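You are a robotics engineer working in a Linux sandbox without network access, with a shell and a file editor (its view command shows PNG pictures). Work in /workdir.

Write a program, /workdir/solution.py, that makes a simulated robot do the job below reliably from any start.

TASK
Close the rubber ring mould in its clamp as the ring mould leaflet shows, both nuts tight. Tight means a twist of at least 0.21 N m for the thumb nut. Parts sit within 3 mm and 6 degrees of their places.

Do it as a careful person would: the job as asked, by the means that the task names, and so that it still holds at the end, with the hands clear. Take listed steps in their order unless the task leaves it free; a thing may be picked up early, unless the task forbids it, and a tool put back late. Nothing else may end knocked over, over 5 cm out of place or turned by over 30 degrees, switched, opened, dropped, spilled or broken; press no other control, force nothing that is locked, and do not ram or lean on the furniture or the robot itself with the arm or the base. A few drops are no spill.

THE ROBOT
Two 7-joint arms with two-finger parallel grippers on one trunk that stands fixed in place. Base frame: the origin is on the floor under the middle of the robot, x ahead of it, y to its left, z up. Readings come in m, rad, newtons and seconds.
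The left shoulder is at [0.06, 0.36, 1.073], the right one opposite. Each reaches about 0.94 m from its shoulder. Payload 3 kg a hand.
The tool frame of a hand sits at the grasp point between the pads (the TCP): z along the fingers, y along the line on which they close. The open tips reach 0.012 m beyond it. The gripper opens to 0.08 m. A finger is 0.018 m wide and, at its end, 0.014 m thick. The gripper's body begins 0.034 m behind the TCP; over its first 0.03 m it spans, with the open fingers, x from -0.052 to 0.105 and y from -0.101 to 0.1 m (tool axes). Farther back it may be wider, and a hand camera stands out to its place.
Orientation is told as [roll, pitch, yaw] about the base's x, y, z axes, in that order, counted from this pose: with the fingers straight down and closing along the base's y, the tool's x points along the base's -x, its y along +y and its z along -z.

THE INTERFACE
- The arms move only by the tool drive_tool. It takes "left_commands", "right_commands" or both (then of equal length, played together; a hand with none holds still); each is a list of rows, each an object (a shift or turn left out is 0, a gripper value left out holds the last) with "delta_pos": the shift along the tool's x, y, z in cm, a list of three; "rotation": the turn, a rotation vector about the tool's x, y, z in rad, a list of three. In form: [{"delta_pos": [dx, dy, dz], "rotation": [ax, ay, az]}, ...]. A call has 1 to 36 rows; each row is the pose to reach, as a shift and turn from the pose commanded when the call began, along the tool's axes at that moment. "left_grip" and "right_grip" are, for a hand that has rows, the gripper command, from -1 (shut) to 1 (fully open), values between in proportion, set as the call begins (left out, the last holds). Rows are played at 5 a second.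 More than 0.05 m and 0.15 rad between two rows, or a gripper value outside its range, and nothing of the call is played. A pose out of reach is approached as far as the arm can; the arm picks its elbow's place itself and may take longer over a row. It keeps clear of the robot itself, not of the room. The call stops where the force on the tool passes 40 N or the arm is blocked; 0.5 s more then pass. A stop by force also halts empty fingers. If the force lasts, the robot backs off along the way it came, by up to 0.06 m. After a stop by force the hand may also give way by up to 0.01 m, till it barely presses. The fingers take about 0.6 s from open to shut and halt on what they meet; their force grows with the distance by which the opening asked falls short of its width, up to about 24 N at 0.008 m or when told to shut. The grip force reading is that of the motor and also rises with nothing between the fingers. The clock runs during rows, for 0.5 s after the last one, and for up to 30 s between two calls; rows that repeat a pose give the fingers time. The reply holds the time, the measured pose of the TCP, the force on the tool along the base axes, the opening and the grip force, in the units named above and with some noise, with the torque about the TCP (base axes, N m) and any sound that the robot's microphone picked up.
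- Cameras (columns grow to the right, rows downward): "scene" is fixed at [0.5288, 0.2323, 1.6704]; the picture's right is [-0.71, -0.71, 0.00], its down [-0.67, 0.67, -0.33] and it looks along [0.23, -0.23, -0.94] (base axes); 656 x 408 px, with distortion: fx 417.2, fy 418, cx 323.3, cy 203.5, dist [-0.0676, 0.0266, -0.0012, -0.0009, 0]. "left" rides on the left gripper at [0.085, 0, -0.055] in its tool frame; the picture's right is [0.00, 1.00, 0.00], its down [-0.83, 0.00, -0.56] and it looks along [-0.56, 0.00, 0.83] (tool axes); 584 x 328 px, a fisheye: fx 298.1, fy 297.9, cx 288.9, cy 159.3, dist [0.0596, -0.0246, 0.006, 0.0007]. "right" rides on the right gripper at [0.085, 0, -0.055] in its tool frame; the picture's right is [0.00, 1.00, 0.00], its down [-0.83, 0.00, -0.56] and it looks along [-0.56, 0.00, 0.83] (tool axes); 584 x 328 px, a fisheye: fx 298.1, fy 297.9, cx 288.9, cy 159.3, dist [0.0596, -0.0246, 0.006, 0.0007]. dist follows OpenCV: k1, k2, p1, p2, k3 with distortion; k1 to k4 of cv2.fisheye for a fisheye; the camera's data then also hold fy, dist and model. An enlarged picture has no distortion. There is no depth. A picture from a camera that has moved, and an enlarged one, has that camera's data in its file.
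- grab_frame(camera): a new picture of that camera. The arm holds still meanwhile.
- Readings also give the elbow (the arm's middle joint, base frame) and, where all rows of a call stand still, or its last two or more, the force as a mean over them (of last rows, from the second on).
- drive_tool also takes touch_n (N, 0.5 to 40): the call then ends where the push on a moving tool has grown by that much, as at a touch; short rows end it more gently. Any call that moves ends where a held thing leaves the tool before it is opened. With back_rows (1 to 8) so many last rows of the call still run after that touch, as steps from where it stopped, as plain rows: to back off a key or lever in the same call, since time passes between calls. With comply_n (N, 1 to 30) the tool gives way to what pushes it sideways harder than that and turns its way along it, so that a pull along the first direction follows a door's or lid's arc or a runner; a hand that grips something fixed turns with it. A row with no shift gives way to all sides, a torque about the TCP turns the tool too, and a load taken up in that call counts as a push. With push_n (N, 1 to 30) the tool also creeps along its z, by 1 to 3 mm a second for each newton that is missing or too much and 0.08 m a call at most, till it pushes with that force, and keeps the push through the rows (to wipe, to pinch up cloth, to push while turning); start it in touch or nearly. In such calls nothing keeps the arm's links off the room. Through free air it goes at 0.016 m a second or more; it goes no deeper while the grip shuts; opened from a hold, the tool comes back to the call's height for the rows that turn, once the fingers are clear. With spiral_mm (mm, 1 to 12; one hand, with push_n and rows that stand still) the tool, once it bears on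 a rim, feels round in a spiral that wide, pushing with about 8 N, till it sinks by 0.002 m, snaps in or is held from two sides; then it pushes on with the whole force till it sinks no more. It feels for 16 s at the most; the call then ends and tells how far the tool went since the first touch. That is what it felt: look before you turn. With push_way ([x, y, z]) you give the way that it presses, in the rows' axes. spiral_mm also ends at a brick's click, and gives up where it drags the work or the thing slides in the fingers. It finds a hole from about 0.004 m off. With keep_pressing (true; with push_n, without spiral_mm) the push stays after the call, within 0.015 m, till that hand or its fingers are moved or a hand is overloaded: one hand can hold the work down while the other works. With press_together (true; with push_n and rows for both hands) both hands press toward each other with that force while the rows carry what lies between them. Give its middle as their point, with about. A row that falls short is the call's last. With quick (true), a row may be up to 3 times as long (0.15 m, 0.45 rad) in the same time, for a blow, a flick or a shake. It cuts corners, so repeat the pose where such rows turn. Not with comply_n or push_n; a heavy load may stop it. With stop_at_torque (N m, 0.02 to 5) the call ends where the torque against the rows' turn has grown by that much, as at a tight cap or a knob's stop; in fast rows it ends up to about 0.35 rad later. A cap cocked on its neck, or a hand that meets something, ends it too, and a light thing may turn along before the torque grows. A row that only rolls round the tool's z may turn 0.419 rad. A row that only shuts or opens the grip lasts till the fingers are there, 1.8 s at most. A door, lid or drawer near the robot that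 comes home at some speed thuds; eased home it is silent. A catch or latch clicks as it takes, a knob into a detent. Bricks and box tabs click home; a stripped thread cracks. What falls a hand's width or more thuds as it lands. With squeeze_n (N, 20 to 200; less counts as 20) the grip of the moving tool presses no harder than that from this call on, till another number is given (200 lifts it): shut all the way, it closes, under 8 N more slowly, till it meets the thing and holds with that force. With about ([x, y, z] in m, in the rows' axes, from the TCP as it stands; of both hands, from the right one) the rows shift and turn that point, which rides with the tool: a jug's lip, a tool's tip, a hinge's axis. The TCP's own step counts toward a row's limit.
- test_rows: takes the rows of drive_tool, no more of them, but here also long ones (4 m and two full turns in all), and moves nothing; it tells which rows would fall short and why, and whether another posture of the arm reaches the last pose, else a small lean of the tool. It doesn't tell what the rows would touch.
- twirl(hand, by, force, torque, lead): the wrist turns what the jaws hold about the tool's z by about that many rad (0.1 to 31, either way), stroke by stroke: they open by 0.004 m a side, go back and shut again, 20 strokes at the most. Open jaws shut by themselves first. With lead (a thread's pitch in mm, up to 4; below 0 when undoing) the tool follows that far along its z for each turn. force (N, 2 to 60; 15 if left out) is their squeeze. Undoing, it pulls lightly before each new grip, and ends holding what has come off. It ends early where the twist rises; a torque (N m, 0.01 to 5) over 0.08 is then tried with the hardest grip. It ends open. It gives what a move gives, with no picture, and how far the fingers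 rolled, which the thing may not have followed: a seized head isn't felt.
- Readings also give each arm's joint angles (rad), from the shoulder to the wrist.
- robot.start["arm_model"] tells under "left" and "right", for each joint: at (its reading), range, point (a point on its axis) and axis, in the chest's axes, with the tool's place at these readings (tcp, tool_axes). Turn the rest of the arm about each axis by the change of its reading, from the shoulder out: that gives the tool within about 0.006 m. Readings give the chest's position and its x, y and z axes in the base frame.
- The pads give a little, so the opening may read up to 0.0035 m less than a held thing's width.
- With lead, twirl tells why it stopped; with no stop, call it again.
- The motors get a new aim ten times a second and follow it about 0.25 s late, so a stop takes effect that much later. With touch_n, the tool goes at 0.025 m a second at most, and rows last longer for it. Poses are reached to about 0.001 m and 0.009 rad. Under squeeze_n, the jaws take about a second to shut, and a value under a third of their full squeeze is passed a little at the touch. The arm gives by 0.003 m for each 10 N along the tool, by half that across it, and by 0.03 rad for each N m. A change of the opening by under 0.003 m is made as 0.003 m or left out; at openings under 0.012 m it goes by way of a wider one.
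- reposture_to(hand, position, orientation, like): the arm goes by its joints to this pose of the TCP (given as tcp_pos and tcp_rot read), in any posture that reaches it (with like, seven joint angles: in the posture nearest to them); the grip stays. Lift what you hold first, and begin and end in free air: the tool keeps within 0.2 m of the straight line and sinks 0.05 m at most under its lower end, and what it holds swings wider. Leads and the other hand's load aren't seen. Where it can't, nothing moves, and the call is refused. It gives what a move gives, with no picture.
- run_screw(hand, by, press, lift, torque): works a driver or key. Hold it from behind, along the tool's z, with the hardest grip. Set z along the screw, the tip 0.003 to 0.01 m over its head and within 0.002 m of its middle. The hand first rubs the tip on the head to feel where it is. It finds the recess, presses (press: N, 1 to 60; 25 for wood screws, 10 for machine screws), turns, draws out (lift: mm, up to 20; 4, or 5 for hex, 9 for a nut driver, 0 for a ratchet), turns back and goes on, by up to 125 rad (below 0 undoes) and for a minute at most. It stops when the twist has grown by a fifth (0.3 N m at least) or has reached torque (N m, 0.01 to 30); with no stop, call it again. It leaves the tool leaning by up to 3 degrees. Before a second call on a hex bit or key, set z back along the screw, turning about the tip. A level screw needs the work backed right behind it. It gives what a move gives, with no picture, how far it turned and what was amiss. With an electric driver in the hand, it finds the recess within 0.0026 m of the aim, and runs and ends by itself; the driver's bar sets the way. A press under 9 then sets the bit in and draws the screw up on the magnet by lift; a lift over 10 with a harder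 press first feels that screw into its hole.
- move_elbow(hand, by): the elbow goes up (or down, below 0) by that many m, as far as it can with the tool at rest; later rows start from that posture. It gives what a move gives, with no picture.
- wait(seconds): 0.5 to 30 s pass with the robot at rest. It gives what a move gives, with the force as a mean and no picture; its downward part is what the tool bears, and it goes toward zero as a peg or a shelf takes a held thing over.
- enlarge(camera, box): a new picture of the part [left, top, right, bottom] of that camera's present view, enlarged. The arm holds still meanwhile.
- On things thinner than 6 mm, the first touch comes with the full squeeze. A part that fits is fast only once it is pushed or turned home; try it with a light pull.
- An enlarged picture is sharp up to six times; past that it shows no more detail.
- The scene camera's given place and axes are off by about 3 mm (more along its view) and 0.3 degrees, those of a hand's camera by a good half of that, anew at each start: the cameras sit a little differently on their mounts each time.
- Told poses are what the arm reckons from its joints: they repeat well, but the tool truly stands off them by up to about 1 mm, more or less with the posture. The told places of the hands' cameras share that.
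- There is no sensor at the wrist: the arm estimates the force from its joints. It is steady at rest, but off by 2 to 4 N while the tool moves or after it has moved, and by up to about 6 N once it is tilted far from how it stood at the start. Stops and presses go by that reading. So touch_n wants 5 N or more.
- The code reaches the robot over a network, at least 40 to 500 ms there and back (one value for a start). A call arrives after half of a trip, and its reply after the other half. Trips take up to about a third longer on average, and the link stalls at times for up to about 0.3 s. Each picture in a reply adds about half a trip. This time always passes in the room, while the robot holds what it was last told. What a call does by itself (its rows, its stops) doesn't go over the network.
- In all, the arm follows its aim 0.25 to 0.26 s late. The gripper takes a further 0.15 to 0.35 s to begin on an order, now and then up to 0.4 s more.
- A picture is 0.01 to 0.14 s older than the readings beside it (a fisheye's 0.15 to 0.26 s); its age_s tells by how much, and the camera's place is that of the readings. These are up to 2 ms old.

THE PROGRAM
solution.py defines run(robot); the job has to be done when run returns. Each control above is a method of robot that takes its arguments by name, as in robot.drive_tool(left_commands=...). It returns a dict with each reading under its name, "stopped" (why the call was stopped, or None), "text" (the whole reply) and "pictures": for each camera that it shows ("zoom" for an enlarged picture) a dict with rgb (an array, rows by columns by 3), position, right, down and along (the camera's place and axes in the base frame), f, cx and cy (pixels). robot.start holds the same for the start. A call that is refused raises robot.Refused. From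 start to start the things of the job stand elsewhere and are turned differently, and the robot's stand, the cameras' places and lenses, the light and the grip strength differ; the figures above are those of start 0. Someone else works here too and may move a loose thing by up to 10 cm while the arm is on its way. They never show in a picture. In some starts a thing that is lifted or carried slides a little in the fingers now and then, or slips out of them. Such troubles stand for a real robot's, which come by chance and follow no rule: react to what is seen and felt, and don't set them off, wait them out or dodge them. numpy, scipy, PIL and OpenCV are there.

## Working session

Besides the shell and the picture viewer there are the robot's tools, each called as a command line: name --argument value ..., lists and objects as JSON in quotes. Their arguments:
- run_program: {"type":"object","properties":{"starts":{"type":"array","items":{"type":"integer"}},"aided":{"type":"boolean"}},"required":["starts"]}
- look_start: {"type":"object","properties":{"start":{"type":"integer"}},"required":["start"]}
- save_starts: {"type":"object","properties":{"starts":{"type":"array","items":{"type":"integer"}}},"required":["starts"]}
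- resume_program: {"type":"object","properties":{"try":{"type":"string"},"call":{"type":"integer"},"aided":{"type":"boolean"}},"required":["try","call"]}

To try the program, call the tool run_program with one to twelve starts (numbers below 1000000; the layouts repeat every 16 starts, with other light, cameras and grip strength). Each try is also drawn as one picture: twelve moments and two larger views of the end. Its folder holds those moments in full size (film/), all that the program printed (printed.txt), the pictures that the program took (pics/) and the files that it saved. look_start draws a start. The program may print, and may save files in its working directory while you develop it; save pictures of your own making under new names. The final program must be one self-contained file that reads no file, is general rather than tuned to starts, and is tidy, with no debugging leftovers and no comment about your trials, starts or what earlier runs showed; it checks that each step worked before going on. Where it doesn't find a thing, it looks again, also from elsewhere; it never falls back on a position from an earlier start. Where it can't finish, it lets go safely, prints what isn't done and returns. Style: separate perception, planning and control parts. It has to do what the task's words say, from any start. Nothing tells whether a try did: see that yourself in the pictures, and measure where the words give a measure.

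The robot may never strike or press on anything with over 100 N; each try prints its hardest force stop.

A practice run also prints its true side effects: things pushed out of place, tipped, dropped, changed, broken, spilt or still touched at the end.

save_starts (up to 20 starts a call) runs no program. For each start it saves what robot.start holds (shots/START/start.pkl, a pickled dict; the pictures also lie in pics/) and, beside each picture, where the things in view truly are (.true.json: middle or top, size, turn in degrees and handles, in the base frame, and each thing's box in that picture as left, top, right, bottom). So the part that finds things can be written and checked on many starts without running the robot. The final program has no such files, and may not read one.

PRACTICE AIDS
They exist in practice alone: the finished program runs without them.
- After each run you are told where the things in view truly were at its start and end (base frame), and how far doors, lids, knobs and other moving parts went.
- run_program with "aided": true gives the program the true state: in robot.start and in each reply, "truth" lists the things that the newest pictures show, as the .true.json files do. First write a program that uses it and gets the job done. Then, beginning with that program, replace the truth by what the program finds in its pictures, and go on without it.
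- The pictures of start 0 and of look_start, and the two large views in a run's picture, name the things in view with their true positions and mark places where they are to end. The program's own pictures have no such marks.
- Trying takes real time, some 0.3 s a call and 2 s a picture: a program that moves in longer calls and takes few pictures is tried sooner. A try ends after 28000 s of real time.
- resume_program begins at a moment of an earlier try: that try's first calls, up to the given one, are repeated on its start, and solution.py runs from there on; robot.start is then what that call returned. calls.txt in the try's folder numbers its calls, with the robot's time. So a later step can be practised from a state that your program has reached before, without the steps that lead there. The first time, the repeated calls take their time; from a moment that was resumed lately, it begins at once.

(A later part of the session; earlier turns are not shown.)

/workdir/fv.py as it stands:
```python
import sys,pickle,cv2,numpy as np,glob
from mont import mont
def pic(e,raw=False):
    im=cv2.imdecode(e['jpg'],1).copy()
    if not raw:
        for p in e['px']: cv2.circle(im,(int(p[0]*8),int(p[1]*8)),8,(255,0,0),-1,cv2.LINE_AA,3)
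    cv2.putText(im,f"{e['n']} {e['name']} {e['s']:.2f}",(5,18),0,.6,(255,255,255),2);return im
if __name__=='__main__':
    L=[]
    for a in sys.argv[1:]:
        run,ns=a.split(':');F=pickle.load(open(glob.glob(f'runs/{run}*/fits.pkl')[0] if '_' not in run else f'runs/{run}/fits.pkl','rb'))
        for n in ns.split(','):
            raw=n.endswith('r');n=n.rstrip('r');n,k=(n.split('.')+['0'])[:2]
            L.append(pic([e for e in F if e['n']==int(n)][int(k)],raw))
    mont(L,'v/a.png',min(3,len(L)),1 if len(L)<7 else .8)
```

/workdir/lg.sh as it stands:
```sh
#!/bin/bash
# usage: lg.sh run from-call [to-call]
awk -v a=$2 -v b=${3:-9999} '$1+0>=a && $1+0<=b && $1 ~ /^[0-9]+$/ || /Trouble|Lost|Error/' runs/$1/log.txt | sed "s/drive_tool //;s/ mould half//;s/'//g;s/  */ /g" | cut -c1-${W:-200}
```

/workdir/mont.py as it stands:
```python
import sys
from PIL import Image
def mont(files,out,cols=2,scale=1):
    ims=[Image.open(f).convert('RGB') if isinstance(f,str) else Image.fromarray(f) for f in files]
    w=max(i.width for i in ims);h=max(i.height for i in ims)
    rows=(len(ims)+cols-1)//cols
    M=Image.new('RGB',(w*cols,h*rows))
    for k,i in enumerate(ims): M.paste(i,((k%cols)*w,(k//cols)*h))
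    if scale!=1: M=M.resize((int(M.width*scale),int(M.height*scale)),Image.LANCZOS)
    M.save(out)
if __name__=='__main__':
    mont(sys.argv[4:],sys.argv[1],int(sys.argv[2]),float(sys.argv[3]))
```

run_program --starts '[109,110,111,112,113,114,115,124]'

```text
start 109: the program ran to its end; ended at 1469 s after 572 calls; force stops 0; side effects: none; picture: runs/045_start109/film.png
truly, at the start (base frame, m): mould clamp middle [0.695, 0.005, 0.776], turned -99.0 degrees; yellow mould half middle [0.746, 0.225, 0.748], turned -159.0 degrees; pink mould half middle [0.792, -0.131, 0.748], turned -94.0 degrees; pressure plate middle [0.516, 0.187, 0.744], turned 107.0 degrees; slim brass core middle [0.615, 0.149, 0.751], turned -56.0 degrees; stout brass core middle [0.527, -0.107, 0.751], turned -22.0 degrees; brass sprue bush middle [0.711, 0.153, 0.757], turned 134.0 degrees; thumb nut middle [0.817, -0.029, 0.747], turned 23.0 degrees; thumb nut middle [0.573, -0.001, 0.747], turned -131.0 degrees; black case middle [0.63, 0.31, 0.749], turned -94.0 degrees; white card box right front ear middle [0.583, 0.392, 0.741], turned to -0.0 degrees (shut 90.0, open 0.0); orange case middle [0.72, 0.305, 0.749], turned -82.0 degrees; white card box right side middle [0.668, 0.392, 0.741], turned to 0.0 degrees (shut 90.0, open 0.0); white card box inner wall middle [0.536, 0.5, 0.741], turned to 0.0 degrees (shut 90.0, open 0.0); white card box wall top middle [0.56, 0.5, 0.741], turned to -0.0 degrees (shut 90.0, open 0.0); white card box front wall middle [0.585, 0.5, 0.741], turned to -0.0 degrees (shut 90.0, open 0.0)
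truly, at the end (base frame, m): mould clamp middle [0.695, 0.005, 0.776], turned -99.0 degrees; yellow mould half middle [0.696, 0.005, 0.76], turned -99.0 degrees; pink mould half middle [0.697, 0.005, 0.776], turned -100.0 degrees; pressure plate middle [0.696, 0.005, 0.796], turned 81.0 degrees; slim brass core middle [0.699, 0.021, 0.771], turned -46.0 degrees; stout brass core middle [0.694, -0.011, 0.771], turned -18.0 degrees; brass sprue bush middle [0.711, 0.153, 0.757], turned 134.0 degrees; thumb nut middle [0.732, -0.116, 0.747], turned -44.0 degrees; thumb nut middle [0.573, -0.002, 0.747], turned -130.0 degrees; white card box inner wall middle [0.536, 0.5, 0.741], turned to 0.0 degrees (shut 90.0, open 0.0); white card box wall top middle [0.56, 0.5, 0.741], turned to -0.0 degrees (shut 90.0, open 0.0); white card box front wall middle [0.585, 0.5, 0.741], turned to -0.0 degrees (shut 90.0, open 0.0); white card box left front ear middle [0.583, 0.608, 0.741], turned to -0.0 degrees (shut 90.0, open 0.0); white card box right front ear middle [0.583, 0.392, 0.741], turned to -0.0 degrees (shut 90.0, open 0.0); white card box middle [0.668, 0.5, 0.741], turned -90.0 degrees
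truly, parts that move: white card box right front ear turns from 90 (shut) to 0 (open) degrees: -0 at the start, -0 to -0 on the way, -0 at the end; white card box right side turns from 90 (shut) to 0 (open) degrees: 0 at the start, 0 to 0 on the way, 0 at the end; white card box inner wall turns from 90 (shut) to 0 (open) degrees: 0 at the start, 0 to 0 on the way, 0 at the end; white card box wall top turns from 90 (shut) to 0 (open) degrees: -0 at the start, -0 to -0 on the way, -0 at the end; white card box front wall turns from 90 (shut) to 0 (open) degrees: -0 at the start, -0 to -0 on the way, -0 at the end; white card box left front ear turns from 90 (shut) to 0 (open) degrees: -0 at the start, -0 to -0 on the way, -0 at the end; white card box right back ear turns from 90 (shut) to 0 (open) degrees: 0 at the start, 0 to 0 on the way, 0 at the end; white card box right lid wing turns from 90 (shut) to 0 (open) degrees: 0 at the start, 0 to 0 on the way, 0 at the end
50 Set back: the yellow mould half is not where it was.
206 Set back: the plate has moved on its studs.
246 Set back: the plate has moved on its studs.
287 Set back: the plate has moved on its studs.
320 Set back: the clamp is not where it was.
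335 Set back: the plate has moved on its studs.
364 Set back: the plate has moved on its studs.
391 Set back: the plate has moved on its studs.
423 Set back: the plate has moved on its studs.
452 Set back: the plate has moved on its studs.
481 Set back: the plate has moved on its studs.
510 Set back: the plate has moved on its studs.
552 Set back: the clamp is not where it was.
571 Set back: the plate has moved on its studs.
572 Not done: the thumb nut is not in its place; the thumb nut is not in its place; the sprue bush is not in its place; the nuts are not tight.

start 110: the program ran to its end; ended at 1040 s after 260 calls; force stops 0; side effects: none; picture: runs/045_start110/film.png
truly, at the start (base frame, m): mould clamp middle [0.63, -0.084, 0.776], turned -90.0 degrees; yellow mould half middle [0.559, 0.101, 0.748], turned 46.0 degrees; pink mould half middle [0.694, -0.223, 0.748], turned -54.0 degrees; pressure plate middle [0.472, -0.291, 0.744], turned 8.0 degrees; slim brass core middle [0.71, -0.025, 0.751], turned -26.0 degrees; stout brass core middle [0.766, -0.081, 0.751], turned -162.0 degrees; brass sprue bush middle [0.434, 0.137, 0.757], turned -38.0 degrees; thumb nut middle [0.513, -0.054, 0.747], turned -27.0 degrees; thumb nut middle [0.514, -0.142, 0.747], turned 94.0 degrees; black case middle [0.53, 0.21, 0.749], turned -94.0 degrees; orange case middle [0.62, 0.205, 0.749], turned -82.0 degrees; bush block middle [0.67, 0.04, 0.75], turned -90.0 degrees; white card box right front ear middle [0.483, 0.292, 0.741], turned to -0.0 degrees (shut 90.0, open 0.0); white card box right side middle [0.568, 0.292, 0.741], turned to 0.0 degrees (shut 90.0, open 0.0); white card box right back ear middle [0.651, 0.292, 0.741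], turned to 0.0 degrees (shut 90.0, open 0.0); white card box right lid wing middle [0.732, 0.302, 0.741], turned to 0.0 degrees (shut 90.0, open 0.0)
truly, at the end (base frame, m): mould clamp middle [0.627, -0.086, 0.776], turned -92.0 degrees; yellow mould half middle [0.627, -0.085, 0.76], turned -92.0 degrees; pink mould half middle [0.628, -0.085, 0.776], turned -93.0 degrees; pressure plate middle [0.627, -0.086, 0.788], turned 88.0 degrees; slim brass core middle [0.628, -0.068, 0.771], turned -83.0 degrees; stout brass core middle [0.627, -0.101, 0.771], turned -135.0 degrees; brass sprue bush middle [0.611, -0.085, 0.789], turned -47.0 degrees; thumb nut middle [0.628, -0.03, 0.799], turned -53.0 degrees; thumb nut middle [0.625, -0.142, 0.799], turned 19.0 degrees; white card box left front ear middle [0.483, 0.508, 0.741], turned to -0.0 degrees (shut 90.0, open 0.0); white card box inner wall middle [0.436, 0.4, 0.741], turned to 0.0 degrees (shut 90.0, open 0.0); white card box wall top middle [0.46, 0.4, 0.741], turned to -0.0 degrees (shut 90.0, open 0.0); white card box front wall middle [0.485, 0.4, 0.741], turned to -0.0 degrees (shut 90.0, open 0.0); red case middle [0.53, 0.59, 0.749], turned -85.0 degrees; white card box left side middle [0.568, 0.508, 0.741], turned to 0.0 degrees (shut 90.0, open 0.0); white card box middle [0.568, 0.4, 0.741], turned -90.0 degrees
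truly, parts that move: white card box right front ear turns from 90 (shut) to 0 (open) degrees: -0 at the start, -0 to -0 on the way, -0 at the end; white card box right side turns from 90 (shut) to 0 (open) degrees: 0 at the start, 0 to 0 on the way, 0 at the end; white card box right back ear turns from 90 (shut) to 0 (open) degrees: 0 at the start, 0 to 0 on the way, 0 at the end; white card box right lid wing turns from 90 (shut) to 0 (open) degrees: 0 at the start, 0 to 0 on the way, 0 at the end; white card box left front ear turns from 90 (shut) to 0 (open) degrees: -0 at the start, -0 to -0 on the way, -0 at the end; white card box inner wall turns from 90 (shut) to 0 (open) degrees: 0 at the start, 0 to 0 on the way, 0 at the end; white card box wall top turns from 90 (shut) to 0 (open) degrees: -0 at the start, -0 to -0 on the way, -0 at the end; white card box front wall turns from 90 (shut) to 0 (open) degrees: -0 at the start, -0 to -0 on the way, -0 at the end
260 The mould is closed and both nuts are tight.

start 111: the program ran to its end; ended at 1174 s after 327 calls; force stops 0; side effects: none; picture: runs/045_start111/film.png
truly, at the start (base frame, m): mould clamp middle [0.801, -0.061, 0.776], turned 52.0 degrees; yellow mould half middle [0.626, 0.18, 0.748], turned 99.0 degrees; pink mould half middle [0.695, -0.216, 0.748], turned -60.0 degrees; pressure plate middle [0.666, -0.065, 0.744], turned -96.0 degrees; slim brass core middle [0.793, 0.178, 0.751], turned 157.0 degrees; stout brass core middle [0.577, 0.042, 0.751], turned 163.0 degrees; brass sprue bush middle [0.875, 0.102, 0.757], turned 117.0 degrees; thumb nut middle [0.589, -0.033, 0.747], turned 140.0 degrees; thumb nut middle [0.654, 0.086, 0.747], turned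 113.0 degrees; white card box right front ear middle [0.633, 0.342, 0.741], turned to -0.0 degrees (shut 90.0, open 0.0); black case middle [0.68, 0.26, 0.749], turned -94.0 degrees; white card box right side middle [0.718, 0.342, 0.741], turned to 0.0 degrees (shut 90.0, open 0.0); white card box wall top middle [0.61, 0.45, 0.741], turned to -0.0 degrees (shut 90.0, open 0.0); white card box front wall middle [0.635, 0.45, 0.741], turned to -0.0 degrees (shut 90.0, open 0.0); white card box inner wall middle [0.586, 0.45, 0.741], turned to 0.0 degrees (shut 90.0, open 0.0); orange case middle [0.77, 0.255, 0.749], turned -82.0 degrees
truly, at the end (base frame, m): mould clamp middle [0.762, -0.081, 0.776], turned 88.0 degrees; yellow mould half middle [0.763, -0.08, 0.76], turned 88.0 degrees; pink mould half middle [0.764, -0.079, 0.776], turned 87.0 degrees; pressure plate middle [0.763, -0.081, 0.788], turned -92.0 degrees; slim brass core middle [0.763, -0.097, 0.771], turned 151.0 degrees; stout brass core middle [0.764, -0.064, 0.771], turned 165.0 degrees; brass sprue bush middle [0.781, -0.081, 0.792], turned 98.0 degrees; thumb nut middle [0.76, -0.137, 0.799], turned 84.0 degrees; thumb nut middle [0.765, -0.025, 0.799], turned 45.0 degrees; white card box inner wall middle [0.586, 0.45, 0.741], turned to 0.0 degrees (shut 90.0, open 0.0); white card box wall top middle [0.61, 0.45, 0.741], turned to -0.0 degrees (shut 90.0, open 0.0); white card box front wall middle [0.635, 0.45, 0.741], turned to -0.0 degrees (shut 90.0, open 0.0); white card box left front ear middle [0.633, 0.558, 0.741], turned to -0.0 degrees (shut 90.0, open 0.0); white card box right front ear middle [0.633, 0.342, 0.741], turned to -0.0 degrees (shut 90.0, open 0.0)
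truly, parts that move: white card box right front ear turns from 90 (shut) to 0 (open) degrees: -0 at the start, -0 to -0 on the way, -0 at the end; white card box right side turns from 90 (shut) to 0 (open) degrees: 0 at the start, 0 to 0 on the way, 0 at the end; white card box wall top turns from 90 (shut) to 0 (open) degrees: -0 at the start, -0 to -0 on the way, -0 at the end; white card box front wall turns from 90 (shut) to 0 (open) degrees: -0 at the start, -0 to -0 on the way, -0 at the end; white card box inner wall turns from 90 (shut) to 0 (open) degrees: 0 at the start, 0 to 0 on the way, 0 at the end; white card box left front ear turns from 90 (shut) to 0 (open) degrees: -0 at the start, -0 to -0 on the way, -0 at the end; white card box right back ear turns from 90 (shut) to 0 (open) degrees: 0 at the start, 0 to 0 on the way, 0 at the end; white card box right lid wing turns from 90 (shut) to 0 (open) degrees: 0 at the start, 0 to 0 on the way, 0 at the end
278 Set back: the sprue bush is not where it was.
327 The mould is closed and both nuts are tight.

start 112: the program ran to its end; ended at 1006 s after 308 calls; force stops 0; side effects: none; picture: runs/045_start112/film.png
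truly, at the start (base frame, m): mould clamp middle [0.764, 0.002, 0.776], turned -3.0 degrees; yellow mould half middle [0.642, 0.108, 0.748], turned 103.0 degrees; pink mould half middle [0.736, 0.148, 0.748], turned -25.0 degrees; pressure plate middle [0.606, -0.031, 0.744], turned -93.0 degrees; slim brass core middle [0.758, 0.222, 0.751], turned -47.0 degrees; stout brass core middle [0.607, 0.304, 0.751], turned -114.0 degrees; brass sprue bush middle [0.835, -0.176, 0.757], turned 112.0 degrees; thumb nut middle [0.83, -0.106, 0.747], turned -139.0 degrees; thumb nut middle [0.584, -0.17, 0.747], turned -52.0 degrees; black case middle [0.68, 0.31, 0.749], turned -94.0 degrees; white card box right front ear middle [0.633, 0.392, 0.741], turned to -0.0 degrees (shut 90.0, open 0.0); orange case middle [0.77, 0.305, 0.749], turned -82.0 degrees; white card box right side middle [0.718, 0.392, 0.741], turned to 0.0 degrees (shut 90.0, open 0.0); white card box inner wall middle [0.586, 0.5, 0.741], turned to 0.0 degrees (shut 90.0, open 0.0); white card box wall top middle [0.61, 0.5, 0.741], turned to -0.0 degrees (shut 90.0, open 0.0); white card box front wall middle [0.635, 0.5, 0.741], turned to -0.0 degrees (shut 90.0, open 0.0)
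truly, at the end (base frame, m): mould clamp middle [0.729, -0.09, 0.776], turned -3.0 degrees; yellow mould half middle [0.729, -0.09, 0.76], turned -3.0 degrees; pink mould half middle [0.728, -0.09, 0.776], turned -3.0 degrees; pressure plate middle [0.729, -0.089, 0.788], turned 177.0 degrees; slim brass core middle [0.712, -0.09, 0.771], turned -57.0 degrees; stout brass core middle [0.745, -0.091, 0.771], turned -114.0 degrees; brass sprue bush middle [0.727, -0.107, 0.789], turned 113.0 degrees; thumb nut middle [0.785, -0.093, 0.799], turned -172.0 degrees; thumb nut middle [0.673, -0.087, 0.799], turned -97.0 degrees; white card box inner wall middle [0.586, 0.5, 0.741], turned to 0.0 degrees (shut 90.0, open 0.0); white card box wall top middle [0.61, 0.5, 0.741], turned to -0.0 degrees (shut 90.0, open 0.0); white card box front wall middle [0.635, 0.5, 0.741], turned to -0.0 degrees (shut 90.0, open 0.0); white card box right front ear middle [0.633, 0.392, 0.741], turned to -0.0 degrees (shut 90.0, open 0.0); white card box left front ear middle [0.633, 0.608, 0.741], turned to -0.0 degrees (shut 90.0, open 0.0)
truly, parts that move: white card box right front ear turns from 90 (shut) to 0 (open) degrees: -0 at the start, -0 to -0 on the way, -0 at the end; white card box right side turns from 90 (shut) to 0 (open) degrees: 0 at the start, 0 to 0 on the way, 0 at the end; white card box inner wall turns from 90 (shut) to 0 (open) degrees: 0 at the start, 0 to 0 on the way, 0 at the end; white card box wall top turns from 90 (shut) to 0 (open) degrees: -0 at the start, -0 to -0 on the way, -0 at the end; white card box front wall turns from 90 (shut) to 0 (open) degrees: -0 at the start, -0 to -0 on the way, -0 at the end; white card box left front ear turns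 from 90 (shut) to 0 (open) degrees: -0 at the start, -0 to -0 on the way, -0 at the end; white card box right back ear turns from 90 (shut) to 0 (open) degrees: 0 at the start, 0 to 0 on the way, 0 at the end; white card box right lid wing turns from 90 (shut) to 0 (open) degrees: 0 at the start, 0 to 0 on the way, 0 at the end
308 The mould is closed and both nuts are tight.

start 113: the program ran to its end; ended at 1032 s after 274 calls; force stops 0; side effects: none; picture: runs/045_start113/film.png
truly, at the start (base frame, m): mould clamp middle [0.663, 0.028, 0.776], turned 5.0 degrees; yellow mould half middle [0.503, 0.28, 0.748], turned 40.0 degrees; pink mould half middle [0.424, -0.088, 0.748], turned 105.0 degrees; pressure plate middle [0.469, 0.055, 0.744], turned -95.0 degrees; slim brass core middle [0.504, -0.087, 0.751], turned -56.0 degrees; stout brass core middle [0.625, 0.294, 0.751], turned 83.0 degrees; brass sprue bush middle [0.638, -0.107, 0.757], turned 61.0 degrees; thumb nut middle [0.513, 0.183, 0.747], turned -101.0 degrees; thumb nut middle [0.566, -0.069, 0.747], turned -145.0 degrees; bush block middle [0.67, 0.19, 0.75], turned -90.0 degrees; ring mould leaflet middle [0.906, 0.15, 0.873], turned -97.0 degrees; orange case middle [0.62, 0.355, 0.749], turned -82.0 degrees; black case middle [0.53, 0.36, 0.749], turned -94.0 degrees; white card box right back ear middle [0.651, 0.442, 0.741], turned to 0.0 degrees (shut 90.0, open 0.0); white card box right lid wing middle [0.732, 0.452, 0.741], turned to 0.0 degrees (shut 90.0, open 0.0); white card box right side middle [0.568, 0.442, 0.741], turned to 0.0 degrees (shut 90.0, open 0.0)
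truly, at the end (base frame, m): mould clamp middle [0.649, 0.026, 0.776], turned 4.0 degrees; yellow mould half middle [0.65, 0.026, 0.76], turned 4.0 degrees; pink mould half middle [0.651, 0.027, 0.776], turned 4.0 degrees; pressure plate middle [0.65, 0.026, 0.788], turned -176.0 degrees; slim brass core middle [0.634, 0.026, 0.771], turned -52.0 degrees; stout brass core middle [0.667, 0.028, 0.771], turned 83.0 degrees; brass sprue bush middle [0.652, 0.01, 0.789], turned 64.0 degrees; thumb nut middle [0.705, 0.029, 0.799], turned -157.0 degrees; thumb nut middle [0.594, 0.022, 0.799], turned 166.0 degrees; white card box inner wall middle [0.436, 0.55, 0.741], turned to 0.0 degrees (shut 90.0, open 0.0); white card box wall top middle [0.46, 0.55, 0.741], turned to -0.0 degrees (shut 90.0, open 0.0); white card box front wall middle [0.485, 0.55, 0.741], turned to -0.0 degrees (shut 90.0, open 0.0); white card box right front ear middle [0.483, 0.442, 0.741], turned to -0.0 degrees (shut 90.0, open 0.0); white card box left front ear middle [0.483, 0.658, 0.741], turned to -0.0 degrees (shut 90.0, open 0.0); black case middle [0.53, 0.36, 0.749], turned -94.0 degrees; white card box middle [0.568, 0.55, 0.741], turned -90.0 degrees
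truly, parts that move: white card box right back ear turns from 90 (shut) to 0 (open) degrees: 0 at the start, 0 to 0 on the way, 0 at the end; white card box right lid wing turns from 90 (shut) to 0 (open) degrees: 0 at the start, 0 to 0 on the way, 0 at the end; white card box right side turns from 90 (shut) to 0 (open) degrees: 0 at the start, 0 to 0 on the way, 0 at the end; white card box inner wall turns from 90 (shut) to 0 (open) degrees: 0 at the start, 0 to 0 on the way, 0 at the end; white card box wall top turns from 90 (shut) to 0 (open) degrees: -0 at the start, -0 to -0 on the way, -0 at the end; white card box front wall turns from 90 (shut) to 0 (open) degrees: -0 at the start, -0 to -0 on the way, -0 at the end; white card box right front ear turns from 90 (shut) to 0 (open) degrees: -0 at the start, -0 to -0 on the way, -0 at the end; white card box left front ear turns from 90 (shut) to 0 (open) degrees: -0 at the start, -0 to -0 on the way, -0 at the end
274 The mould is closed and both nuts are tight.

start 114: the program ran to its end; ended at 933 s after 258 calls; force stops 0; side effects: none; picture: runs/045_start114/film.png
truly, at the start (base frame, m): mould clamp middle [0.579, 0.036, 0.776], turned 106.0 degrees; yellow mould half middle [0.528, 0.251, 0.748], turned -147.0 degrees; pink mould half middle [0.561, -0.114, 0.748], turned 122.0 degrees; pressure plate middle [0.429, 0.04, 0.744], turned -86.0 degrees; slim brass core middle [0.694, 0.099, 0.751], turned -44.0 degrees; stout brass core middle [0.678, -0.107, 0.751], turned -40.0 degrees; brass sprue bush middle [0.689, 0.057, 0.757], turned -16.0 degrees; thumb nut middle [0.472, -0.084, 0.747], turned 164.0 degrees; thumb nut middle [0.445, 0.262, 0.747], turned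 -129.0 degrees; black case middle [0.53, 0.36, 0.749], turned -94.0 degrees; bush block middle [0.67, 0.19, 0.75], turned -90.0 degrees; orange case middle [0.62, 0.355, 0.749], turned -82.0 degrees; white card box right front ear middle [0.483, 0.442, 0.741], turned to -0.0 degrees (shut 90.0, open 0.0); white card box right side middle [0.568, 0.442, 0.741], turned to 0.0 degrees (shut 90.0, open 0.0); white card box right back ear middle [0.651, 0.442, 0.741], turned to 0.0 degrees (shut 90.0, open 0.0); ring mould leaflet middle [0.881, 0.103, 0.873], turned -84.0 degrees
truly, at the end (base frame, m): mould clamp middle [0.577, 0.035, 0.776], turned 105.0 degrees; yellow mould half middle [0.578, 0.034, 0.76], turned 105.0 degrees; pink mould half middle [0.579, 0.034, 0.776], turned 105.0 degrees; pressure plate middle [0.578, 0.034, 0.788], turned -75.0 degrees; slim brass core middle [0.582, 0.018, 0.771], turned 3.0 degrees; stout brass core middle [0.574, 0.05, 0.771], turned -42.0 degrees; brass sprue bush middle [0.595, 0.038, 0.789], turned -16.0 degrees; thumb nut middle [0.591, -0.02, 0.799], turned 124.0 degrees; thumb nut middle [0.563, 0.089, 0.799], turned -166.0 degrees; white card box inner wall middle [0.436, 0.55, 0.741], turned to 0.0 degrees (shut 90.0, open 0.0); white card box wall top middle [0.46, 0.55, 0.741], turned to -0.0 degrees (shut 90.0, open 0.0); white card box front wall middle [0.485, 0.55, 0.741], turned to -0.0 degrees (shut 90.0, open 0.0); white card box right front ear middle [0.483, 0.442, 0.741], turned to -0.0 degrees (shut 90.0, open 0.0); white card box left front ear middle [0.483, 0.658, 0.741], turned to -0.0 degrees (shut 90.0, open 0.0); black case middle [0.53, 0.36, 0.749], turned -94.0 degrees; white card box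 middle [0.568, 0.55, 0.741], turned -90.0 degrees
truly, parts that move: white card box right front ear turns from 90 (shut) to 0 (open) degrees: -0 at the start, -0 to -0 on the way, -0 at the end; white card box right side turns from 90 (shut) to 0 (open) degrees: 0 at the start, 0 to 0 on the way, 0 at the end; white card box right back ear turns from 90 (shut) to 0 (open) degrees: 0 at the start, 0 to 0 on the way, 0 at the end; white card box inner wall turns from 90 (shut) to 0 (open) degrees: 0 at the start, 0 to 0 on the way, 0 at the end; white card box wall top turns from 90 (shut) to 0 (open) degrees: -0 at the start, -0 to -0 on the way, -0 at the end; white card box front wall turns from 90 (shut) to 0 (open) degrees: -0 at the start, -0 to -0 on the way, -0 at the end; white card box left front ear turns from 90 (shut) to 0 (open) degrees: -0 at the start, -0 to -0 on the way, -0 at the end; white card box right lid wing turns from 90 (shut) to 0 (open) degrees: 0 at the start, 0 to 0 on the way, 0 at the end
258 The mould is closed and both nuts are tight.

start 115: the program ran to its end; ended at 955 s after 256 calls; force stops 0; side effects: none; picture: runs/045_start115/film.png
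truly, at the start (base frame, m): mould clamp middle [0.559, -0.043, 0.776], turned 38.0 degrees; yellow mould half middle [0.479, 0.184, 0.748], turned -167.0 degrees; pink mould half middle [0.632, -0.213, 0.748], turned 62.0 degrees; pressure plate middle [0.608, 0.179, 0.744], turned 179.0 degrees; slim brass core middle [0.396, -0.037, 0.751], turned -170.0 degrees; stout brass core middle [0.689, -0.122, 0.751], turned 23.0 degrees; brass sprue bush middle [0.703, -0.001, 0.757], turned 166.0 degrees; thumb nut middle [0.564, 0.09, 0.747], turned 109.0 degrees; thumb nut middle [0.519, -0.217, 0.747], turned 164.0 degrees; black case middle [0.53, 0.26, 0.749], turned -94.0 degrees; bush block middle [0.67, 0.09, 0.75], turned -90.0 degrees; orange case middle [0.62, 0.255, 0.749], turned -82.0 degrees; white card box right front ear middle [0.483, 0.342, 0.741], turned to -0.0 degrees (shut 90.0, open 0.0)
truly, at the end (base frame, m): mould clamp middle [0.559, -0.043, 0.776], turned 37.0 degrees; yellow mould half middle [0.559, -0.043, 0.76], turned 37.0 degrees; pink mould half middle [0.559, -0.044, 0.776], turned 37.0 degrees; pressure plate middle [0.559, -0.044, 0.788], turned 37.0 degrees; slim brass core middle [0.545, -0.054, 0.771], turned -177.0 degrees; stout brass core middle [0.572, -0.034, 0.771], turned 14.0 degrees; brass sprue bush middle [0.569, -0.057, 0.789], turned 172.0 degrees; thumb nut middle [0.514, -0.077, 0.799], turned 73.0 degrees; thumb nut middle [0.604, -0.009, 0.799], turned 103.0 degrees; white card box inner wall middle [0.436, 0.45, 0.741], turned to 0.0 degrees (shut 90.0, open 0.0); white card box wall top middle [0.46, 0.45, 0.741], turned to -0.0 degrees (shut 90.0, open 0.0); white card box front wall middle [0.485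, 0.45, 0.741], turned to -0.0 degrees (shut 90.0, open 0.0); white card box left front ear middle [0.483, 0.558, 0.741], turned to -0.0 degrees (shut 90.0, open 0.0); white card box right front ear middle [0.483, 0.342, 0.741], turned to -0.0 degrees (shut 90.0, open 0.0); red case middle [0.53, 0.64, 0.749], turned -85.0 degrees; white card box middle [0.568, 0.45, 0.741], turned -90.0 degrees
truly, parts that move: white card box right front ear turns from 90 (shut) to 0 (open) degrees: -0 at the start, -0 to -0 on the way, -0 at the end; white card box inner wall turns from 90 (shut) to 0 (open) degrees: 0 at the start, 0 to 0 on the way, 0 at the end; white card box wall top turns from 90 (shut) to 0 (open) degrees: -0 at the start, -0 to -0 on the way, -0 at the end; white card box front wall turns from 90 (shut) to 0 (open) degrees: -0 at the start, -0 to -0 on the way, -0 at the end; white card box left front ear turns from 90 (shut) to 0 (open) degrees: -0 at the start, -0 to -0 on the way, -0 at the end; white card box right side turns from 90 (shut) to 0 (open) degrees: 0 at the start, 0 to 0 on the way, 0 at the end; white card box right back ear turns from 90 (shut) to 0 (open) degrees: 0 at the start, 0 to 0 on the way, 0 at the end; white card box right lid wing turns from 90 (shut) to 0 (open) degrees: 0 at the start, 0 to 0 on the way, 0 at the end
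256 The mould is closed and both nuts are tight.

start 124: the program ran to its end; ended at 1100 s after 289 calls; force stops 1, the hardest at 40 N; side effects: none; picture: runs/045_start124/film.png
truly, at the start (base frame, m): mould clamp middle [0.694, -0.078, 0.776], turned -88.0 degrees; yellow mould half middle [0.547, 0.078, 0.748], turned -173.0 degrees; pink mould half middle [0.542, -0.234, 0.748], turned 172.0 degrees; pressure plate middle [0.818, -0.199, 0.744], turned -97.0 degrees; slim brass core middle [0.617, -0.1, 0.751], turned -31.0 degrees; stout brass core middle [0.575, -0.173, 0.751], turned -58.0 degrees; brass sprue bush middle [0.573, -0.067, 0.757], turned -160.0 degrees; thumb nut middle [0.51, -0.04, 0.747], turned 25.0 degrees; thumb nut middle [0.617, -0.262, 0.747], turned 4.0 degrees; black case middle [0.63, 0.21, 0.749], turned -94.0 degrees; white card box right front ear middle [0.583, 0.292, 0.741], turned to -0.0 degrees (shut 90.0, open 0.0); bush block middle [0.77, 0.04, 0.75], turned -90.0 degrees; orange case middle [0.72, 0.205, 0.749], turned -82.0 degrees; white card box right side middle [0.668, 0.292, 0.741], turned to 0.0 degrees (shut 90.0, open 0.0)
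truly, at the end (base frame, m): mould clamp middle [0.693, -0.078, 0.776], turned -88.0 degrees; yellow mould half middle [0.694, -0.078, 0.76], turned -88.0 degrees; pink mould half middle [0.694, -0.077, 0.776], turned -88.0 degrees; pressure plate middle [0.693, -0.078, 0.788], turned -88.0 degrees; slim brass core middle [0.693, -0.06, 0.771], turned 42.0 degrees; stout brass core middle [0.694, -0.093, 0.771], turned -55.0 degrees; brass sprue bush middle [0.677, -0.077, 0.789], turned -158.0 degrees; thumb nut middle [0.691, -0.022, 0.799], turned -61.0 degrees; thumb nut middle [0.695, -0.134, 0.799], turned -56.0 degrees; white card box inner wall middle [0.536, 0.4, 0.741], turned to 0.0 degrees (shut 90.0, open 0.0); white card box left front ear middle [0.583, 0.508, 0.741], turned to -0.0 degrees (shut 90.0, open 0.0); white card box wall top middle [0.56, 0.4, 0.741], turned to -0.0 degrees (shut 90.0, open 0.0); white card box front wall middle [0.585, 0.4, 0.741], turned to -0.0 degrees (shut 90.0, open 0.0); red case middle [0.63, 0.59, 0.749], turned -85.0 degrees; white card box left side middle [0.668, 0.508, 0.741], turned to 0.0 degrees (shut 90.0, open 0.0); white card box right front ear middle [0.583, 0.292, 0.741], turned to -0.0 degrees (shut 90.0, open 0.0)
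truly, parts that move: white card box right front ear turns from 90 (shut) to 0 (open) degrees: -0 at the start, -0 to -0 on the way, -0 at the end; white card box right side turns from 90 (shut) to 0 (open) degrees: 0 at the start, 0 to 0 on the way, 0 at the end; white card box inner wall turns from 90 (shut) to 0 (open) degrees: 0 at the start, 0 to 0 on the way, 0 at the end; white card box left front ear turns from 90 (shut) to 0 (open) degrees: -0 at the start, -0 to -0 on the way, -0 at the end; white card box wall top turns from 90 (shut) to 0 (open) degrees: -0 at the start, -0 to -0 on the way, -0 at the end; white card box front wall turns from 90 (shut) to 0 (open) degrees: -0 at the start, -0 to -0 on the way, -0 at the end; white card box left side turns from 90 (shut) to 0 (open) degrees: 0 at the start, 0 to 0 on the way, 0 at the end; white card box right back ear turns from 90 (shut) to 0 (open) degrees: 0 at the start, 0 to 0 on the way, 0 at the end
122 Set back: the pressure plate is not where it was.
289 The mould is closed and both nuts are tight.
```

```bash
cd /workdir; W=170 ./lg.sh 045_start109 192 206 | grep -vE "fit (pressure plate v1 sup=0.[0-7]|clamp)" | awk '!/fit pressure plate/ || ++n[$1]<3';  W=190 ./lg.sh 045_start109 207 600 | grep -E "touch_n: 18"; python fv.py 045_start109:206r,246r,287r
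```

```text
192 414 fit pressure plate v1 sup=0.90 d=[0.3 0.5 5.5] r=[ 0. -0. 0.2] 
192 414 fit pressure plate v1 sup=0.90 d=[0.3 0.5 3. ] r=[ 0. -0. 0.2] 
192 414 INPLACE pressure plate True mounted=True [(-0.7, 0, 0.38), (8.0, 0, 0.9), (23.8, 0, 0.32)]
193 417 r n=8 {right_grip: -1.0} p=[699.7 30.2 849.1] F=[ 0. 1.4 -1. ] Mz=0.02 w=0.0/28 j3=0.20 j7=-0.41 ez=1.20 | 
194 420 r n=7 {} p=[700.2 30.6 818.1] F=[0.8 2.6 0.9] Mz=0.07 w=0.0/28 j3=0.19 j7=-0.41 ez=1.19 | 
195 422 r n=9 {touch_n: 18.0} p=[699.5 29.9 812. ] F=[-4.8 -0.8 11.2] Mz=0.04 w=0.0/28 j3=0.19 j7=-0.41 ez=1.18 | 
196 425 r n=8 {} p=[699.3 29.9 850.4] F=[ 0.3 1.4 -1.1] Mz=-0.20 w=0.0/28 j3=0.19 j7=-0.41 ez=1.21 | 
197 426 r n=3 {} p=[700.3 30.1 857.2] F=[ 1.1 1.3 -0.4] Mz=-0.22 w=0.0/28 j3=0.20 j7=-0.41 ez=1.21 | 
198 426 fit pressure plate v1 sup=0.91 d=[-0.1 0.3 7.3] r=[-0. -0. 0.1] 
198 426 carry_out thumb nut right cost=0.0 host=clamp tilt=[0.0, 0.0]
199 430 r n=13 {right_grip: -0.07} p=[ 731.8 -115.9 801.2] F=[ 0.6 0.4 -1.8] Mz=0.05 w=37.0/0 j3=0.32 j7=-1.39 ez=1.21 | 
200 430 fit thumb nut v1 sup=0.94 d=[-0.2 -0.7 0.6] r=[0. 0. 1.9] 
200 430 fit thumb nut v1 sup=0.94 d=[-0.2 -0.7 0.6] r=[ 0. 0. -13.1] 
201 433 r n=4 {} p=[ 732.5 -116.9 773. ] F=[1.4 1.1 0.7] Mz=0.08 w=37.0/0 j3=0.31 j7=-1.42 ez=1.19 | 
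202 435 r n=6 {touch_n: 7.0} p=[ 731.8 -116.9 758. ] F=[-0.3 2.3 0.8] Mz=-0.10 w=37.0/0 j3=0.30 j7=-1.42 ez=1.18 | 
203 436 r n=1 {right_grip: -1.0} p=[ 731.7 -116.9 757.9] F=[-0.2 2.1 0.8] Mz=-0.09 w=28.0/36 j3=0.30 j7=-1.42 ez=1.18 | 
203 436 line_up 
204 438 r n=4 {} p=[ 732.3 -116.5 772.3] F=[ 0.4 2.2 -1.1] Mz=-0.02 w=27.2/36 j3=0.31 j7=-1.42 ez=1.19 | 
205 441 r n=11 {} p=[619.7 -44.8 867.2] F=[ 1.9 2.1 -1.8] Mz=-0.17 w=27.2/36 j3=0.40 j7=-1.23 ez=1.29 | 
206 441 fit pressure plate v1 sup=0.99 d=[0.4 0.7 5.7] r=[ 2.2 -0.3 -0. ] 
206 441 fit pressure plate v1 sup=0.99 d=[0.4 0.7 3.7] r=[ 4.2 -0.6 -0. ] 
206 441 PRINT Set back: the plate has moved on its studs.
206 441 put_back 
235 529 r n=8 {touch_n: 18.0} p=[700.3 30.4 811.9] F=[-4. -1.5 9.3] Mz=0.07 w=0.0/28 j3=0.51 j7=-0.52 ez=1.17 | 
276 637 r n=9 {touch_n: 18.0} p=[699.5 30.8 811.9] F=[-3.3 -0.5 12.6] Mz=0.05 w=0.0/28 j3=0.60 j7=-0.74 ez=1.16 | 
317 744 r n=9 {touch_n: 18.0} p=[699.2 30.2 811.9] F=[-2.9 -0.2 12.5] Mz=0.24 w=0.0/28 j3=0.64 j7=-0.99 ez=1.16 | 
361 870 l n=9 {touch_n: 18.0} p=[699.6 30.4 812.4] F=[-5.7 5.1 12.9] Mz=-0.07 w=0.0/28 j3=0.47 j7=-1.37 ez=1.20 | 
388 948 r n=8 {touch_n: 18.0} p=[693. -20.1 811.9] F=[-3.2 -0.4 10.2] Mz=0.16 w=0.0/28 j3=0.48 j7=-0.03 ez=1.20 | 
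420 1038 l n=9 {touch_n: 18.0} p=[700.5 29.8 812.3] F=[-7.6 2.6 12.1] Mz=-0.13 w=0.0/25 j3=0.41 j7=-1.13 ez=1.21 | 
449 1123 l n=9 {touch_n: 18.0} p=[701.2 29.7 812.6] F=[-5. 5.2 10.8] Mz=0.00 w=0.0/25 j3=0.46 j7=-0.85 ez=1.20 | 
478 1208 l n=9 {touch_n: 18.0} p=[700.7 31.3 812.4] F=[-6.3 5.3 12.1] Mz=0.02 w=0.0/28 j3=0.53 j7=-0.56 ez=1.20 | 
507 1288 r n=9 {touch_n: 18.0} p=[692.5 -18.4 812.1] F=[-3.3 -3.1 11.9] Mz=0.13 w=0.0/28 j3=0.52 j7=-0.27 ez=1.20 | 
540 1384 l n=9 {touch_n: 18.0} p=[700.5 30.1 812.5] F=[-5.6 4.6 10.6] Mz=-0.05 w=0.0/28 j3=0.50 j7=1.79 ez=1.20 | 
```

View /workdir/v/a.png

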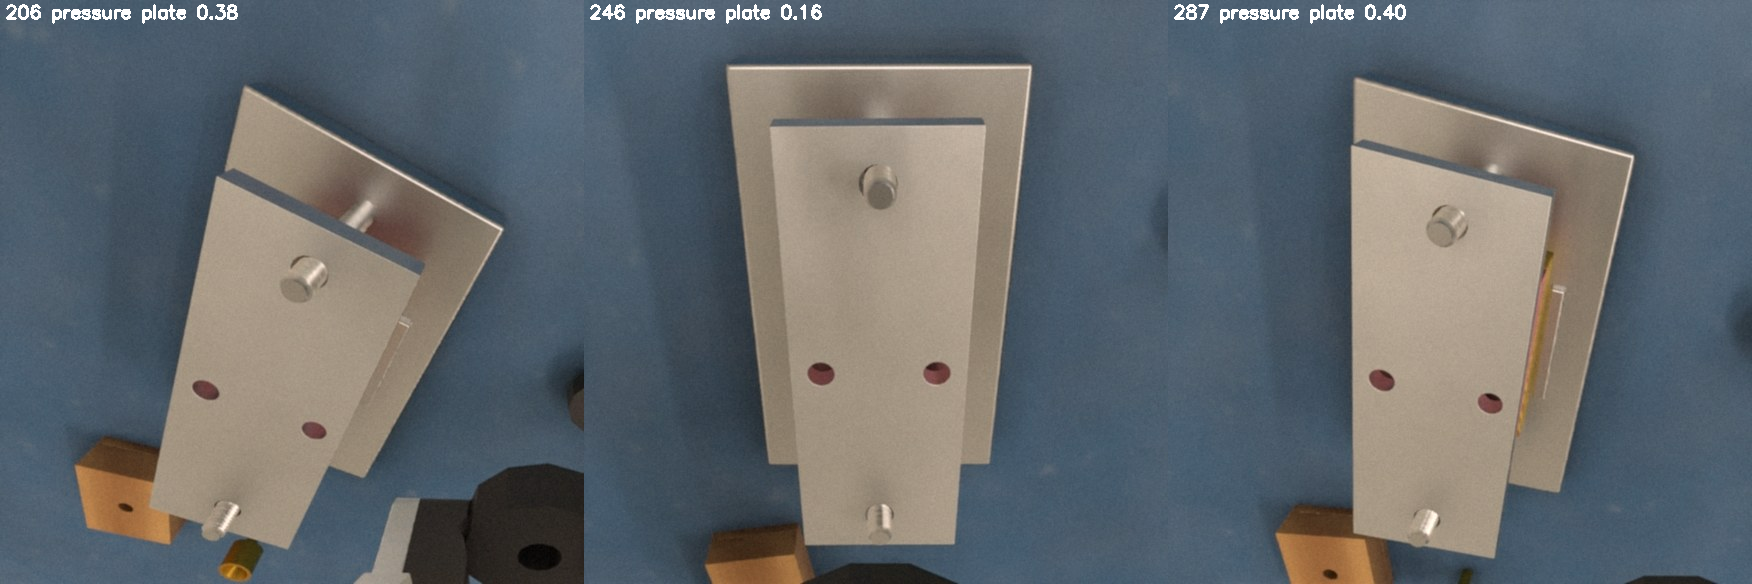

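```bash
cd /workdir && W=170 ./lg.sh 045_start111 298 327 | grep -vE "fit (pressure|clamp|pink)" | awk '!/fit / || ++n[$1]<3'
```

```text
298 1103 r n=17 {right_grip: 1.0} p=[ 780.4 -128.1 906.7] F=[-1.1 0.8 2.1] Mz=0.02 w=80.0/0 j3=0.64 j7=-1.37 ez=1.20 | 
299 1103 ASTRAY sprue bush v3 spot=[762.6 -80.7] False []
299 1103 carry_out sprue bush left cost=5.4 host=pink tilt=[0.5, 0.5]
300 1108 r n=21 {right_grip: 1.0} p=[ 380. -500.1 1072.9] F=[0. 2.1 0.4] Mz=0.14 w=80.0/0 j3=0.42 j7=-0.66 ez=1.36 | 
301 1110 reposture_to r n=0 {hand: right, position: [0.3801, -0.5, 1.0729], orientation: [0.0, 0.0, 0.0], like: [-0.41, -0.5, 0.0, 2.5, 0.0, 1.1, -0.41]} p=[ 379.9 -499.9
302 1117 l n=31 {left_grip: -0.4} p=[874.5 99.7 820.6] F=[-1.3 0.1 0.6] Mz=0.20 w=23.6/0 j3=0.26 j7=-2.43 ez=1.12 | 
303 1117 fit sprue bush v1 sup=0.87 d=[-1. 0.7 -0.3] r=[ 0. -0. 0.] 
304 1119 l n=4 {} p=[875.1 101. 794.4] F=[-1.2 -0.4 -0.1] Mz=0.06 w=23.6/0 j3=0.25 j7=-2.43 ez=1.09 | 
305 1122 l n=7 {touch_n: 7.0} p=[875. 101.1 776.3] F=[-1.1 -0.5 0.7] Mz=0.00 w=23.6/0 j3=0.25 j7=-2.44 ez=1.08 | 
306 1123 l n=1 {left_grip: -1.0} p=[874.9 101.1 776.1] F=[-1.2 -0.5 0.7] Mz=0.01 w=14.6/42 j3=0.25 j7=-2.44 ez=1.08 | 
306 1123 line_up 
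307 1125 l n=4 {} p=[874.5 101.1 791.1] F=[-1.4 -0.3 -1.4] Mz=0.12 w=14.6/42 j3=0.25 j7=-2.43 ez=1.09 | 
308 1130 l n=18 {} p=[722.6 -63.1 857.5] F=[-1.5 -1.4 1.2] Mz=0.18 w=14.6/42 j3=0.29 j7=-2.29 ez=1.22 | 
310 1132 l n=7 {} p=[780.7 -80.3 842.8] F=[-1.6 -0.5 0.7] Mz=0.16 w=14.6/42 j3=0.35 j7=-2.46 ez=1.14 | 
311 1132 fit sprue bush v1 sup=0.88 d=[-0. 0.2 0.4] r=[ 1.2 -0.2 -0.5] 
311 1132 MEAS slid=[-0. 0.2 0.4] off=[ 0.1 0.9 35.3] r=[ 1.4 -0.2 -0.5]
311 1132 push_home 
312 1134 l n=3 {} p=[780.6 -81. 832.4] F=[-0.3 -0.3 -1.4] Mz=0.18 w=14.6/42 j3=0.35 j7=-2.46 ez=1.14 | 
313 1136 l n=10 {touch_n: 7.0} p=[781.2 -80.4 818.3] F=[-0.8 0.3 3. ] Mz=0.19 w=14.6/41 j3=0.34 j7=-2.45 ez=1.13 | stopped in row 7 (left hand): TOUCH
314 1138 l n=5 {push_n: 12.0} p=[781.6 -80. 815.2] F=[ 1.8 -0.7 6.1] Mz=0.18 w=14.6/42 j3=0.33 j7=-2.44 ez=1.13 | 
315 1138 fit sprue bush v1 sup=0.99 d=[-1. 0.1 0.2] r=[0.3 2.2 0.1] 
315 1138 MEAS slid=[-1. 0.1 0.2] off=[ 0.1 -0.3 8. ] r=[-0. 1.9 -0.4]
315 1138 let_go 
316 1142 l n=12 {left_grip: -0.54} p=[781.7 -79.8 814.7] F=[-1.2 0.2 -0.9] Mz=0.22 w=18.6/0 j3=0.33 j7=-2.44 ez=1.13 | 
317 1144 l n=1 {left_grip: -0.4} p=[781.7 -79.9 814.7] F=[-1.2 0.1 -0.8] Mz=0.22 w=23.6/0 j3=0.33 j7=-2.44 ez=1.13 | 
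318 1146 l n=8 {} p=[781.1 -80.7 854.1] F=[-1.5 0.6 -0.7] Mz=0.11 w=23.6/0 j3=0.36 j7=-2.46 ez=1.15 | 
319 1148 l n=3 {} p=[781.8 -79.4 859.7] F=[-0.9 -0.9 0.1] Mz=0.17 w=23.6/0 j3=0.36 j7=-2.45 ez=1.16 | 
319 1148 press_from_above 
320 1149 l n=3 {left_grip: -1.0} p=[782.2 -81. 865.4] F=[-0.3 0.8 1.1] Mz=0.05 w=0.0/32 j3=0.36 j7=-2.46 ez=1.16 | 
321 1151 l n=7 {} p=[782.5 -80. 832.6] F=[-0.2 0.1 0.6] Mz=0.05 w=0.0/33 j3=0.34 j7=-2.45 ez=1.14 | 
322 1157 l n=25 {touch_n: 30.0} p=[783.4 -81.1 824.2] F=[-6.6 3.1 24.4] Mz=0.20 w=0.0/33 j3=0.33 j7=-2.44 ez=1.13 | 
323 1161 l n=17 {push_n: 30.0} p=[783.5 -81. 822.7] F=[-9. 5.9 30.5] Mz=0.12 w=0.0/32 j3=0.33 j7=-2.44 ez=1.13 | 
324 1164 l n=8 {} p=[782.1 -80.4 846.7] F=[-1.7 -0.4 0.1] Mz=0.20 w=0.0/33 j3=0.35 j7=-2.45 ez=1.15 | 
325 1165 l n=3 {} p=[784.3 -80.6 868.5] F=[-0.7 -0.1 -0.2] Mz=-0.06 w=0.0/32 j3=0.36 j7=-2.45 ez=1.16 | 
326 1165 fit sprue bush v1 sup=0.96 d=[ 0.4 -0. 0.1] r=[-0. 0. -0.] 
326 1165 fit sprue bush v1 sup=0.96 d=[ 0.4 -0.1 -2.2] r=[-0. 0. -0.] 
326 1165 INPLACE sprue bush True mounted=True [(0.1, 0, 0.96), (0.3, 0, 0.96), (20.2, 0, 0.54)]
326 1165 withdraw 
327 1174 l n=33 {left_grip: 1.0} p=[ 378.4 498.3 1073.5] F=[-0.3 -1.2 1. ] Mz=0.18 w=80.0/0 j3=0.15 j7=-0.50 ez=1.37 | 
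327 1174 PRINT The mould is closed and both nuts are tight.
```

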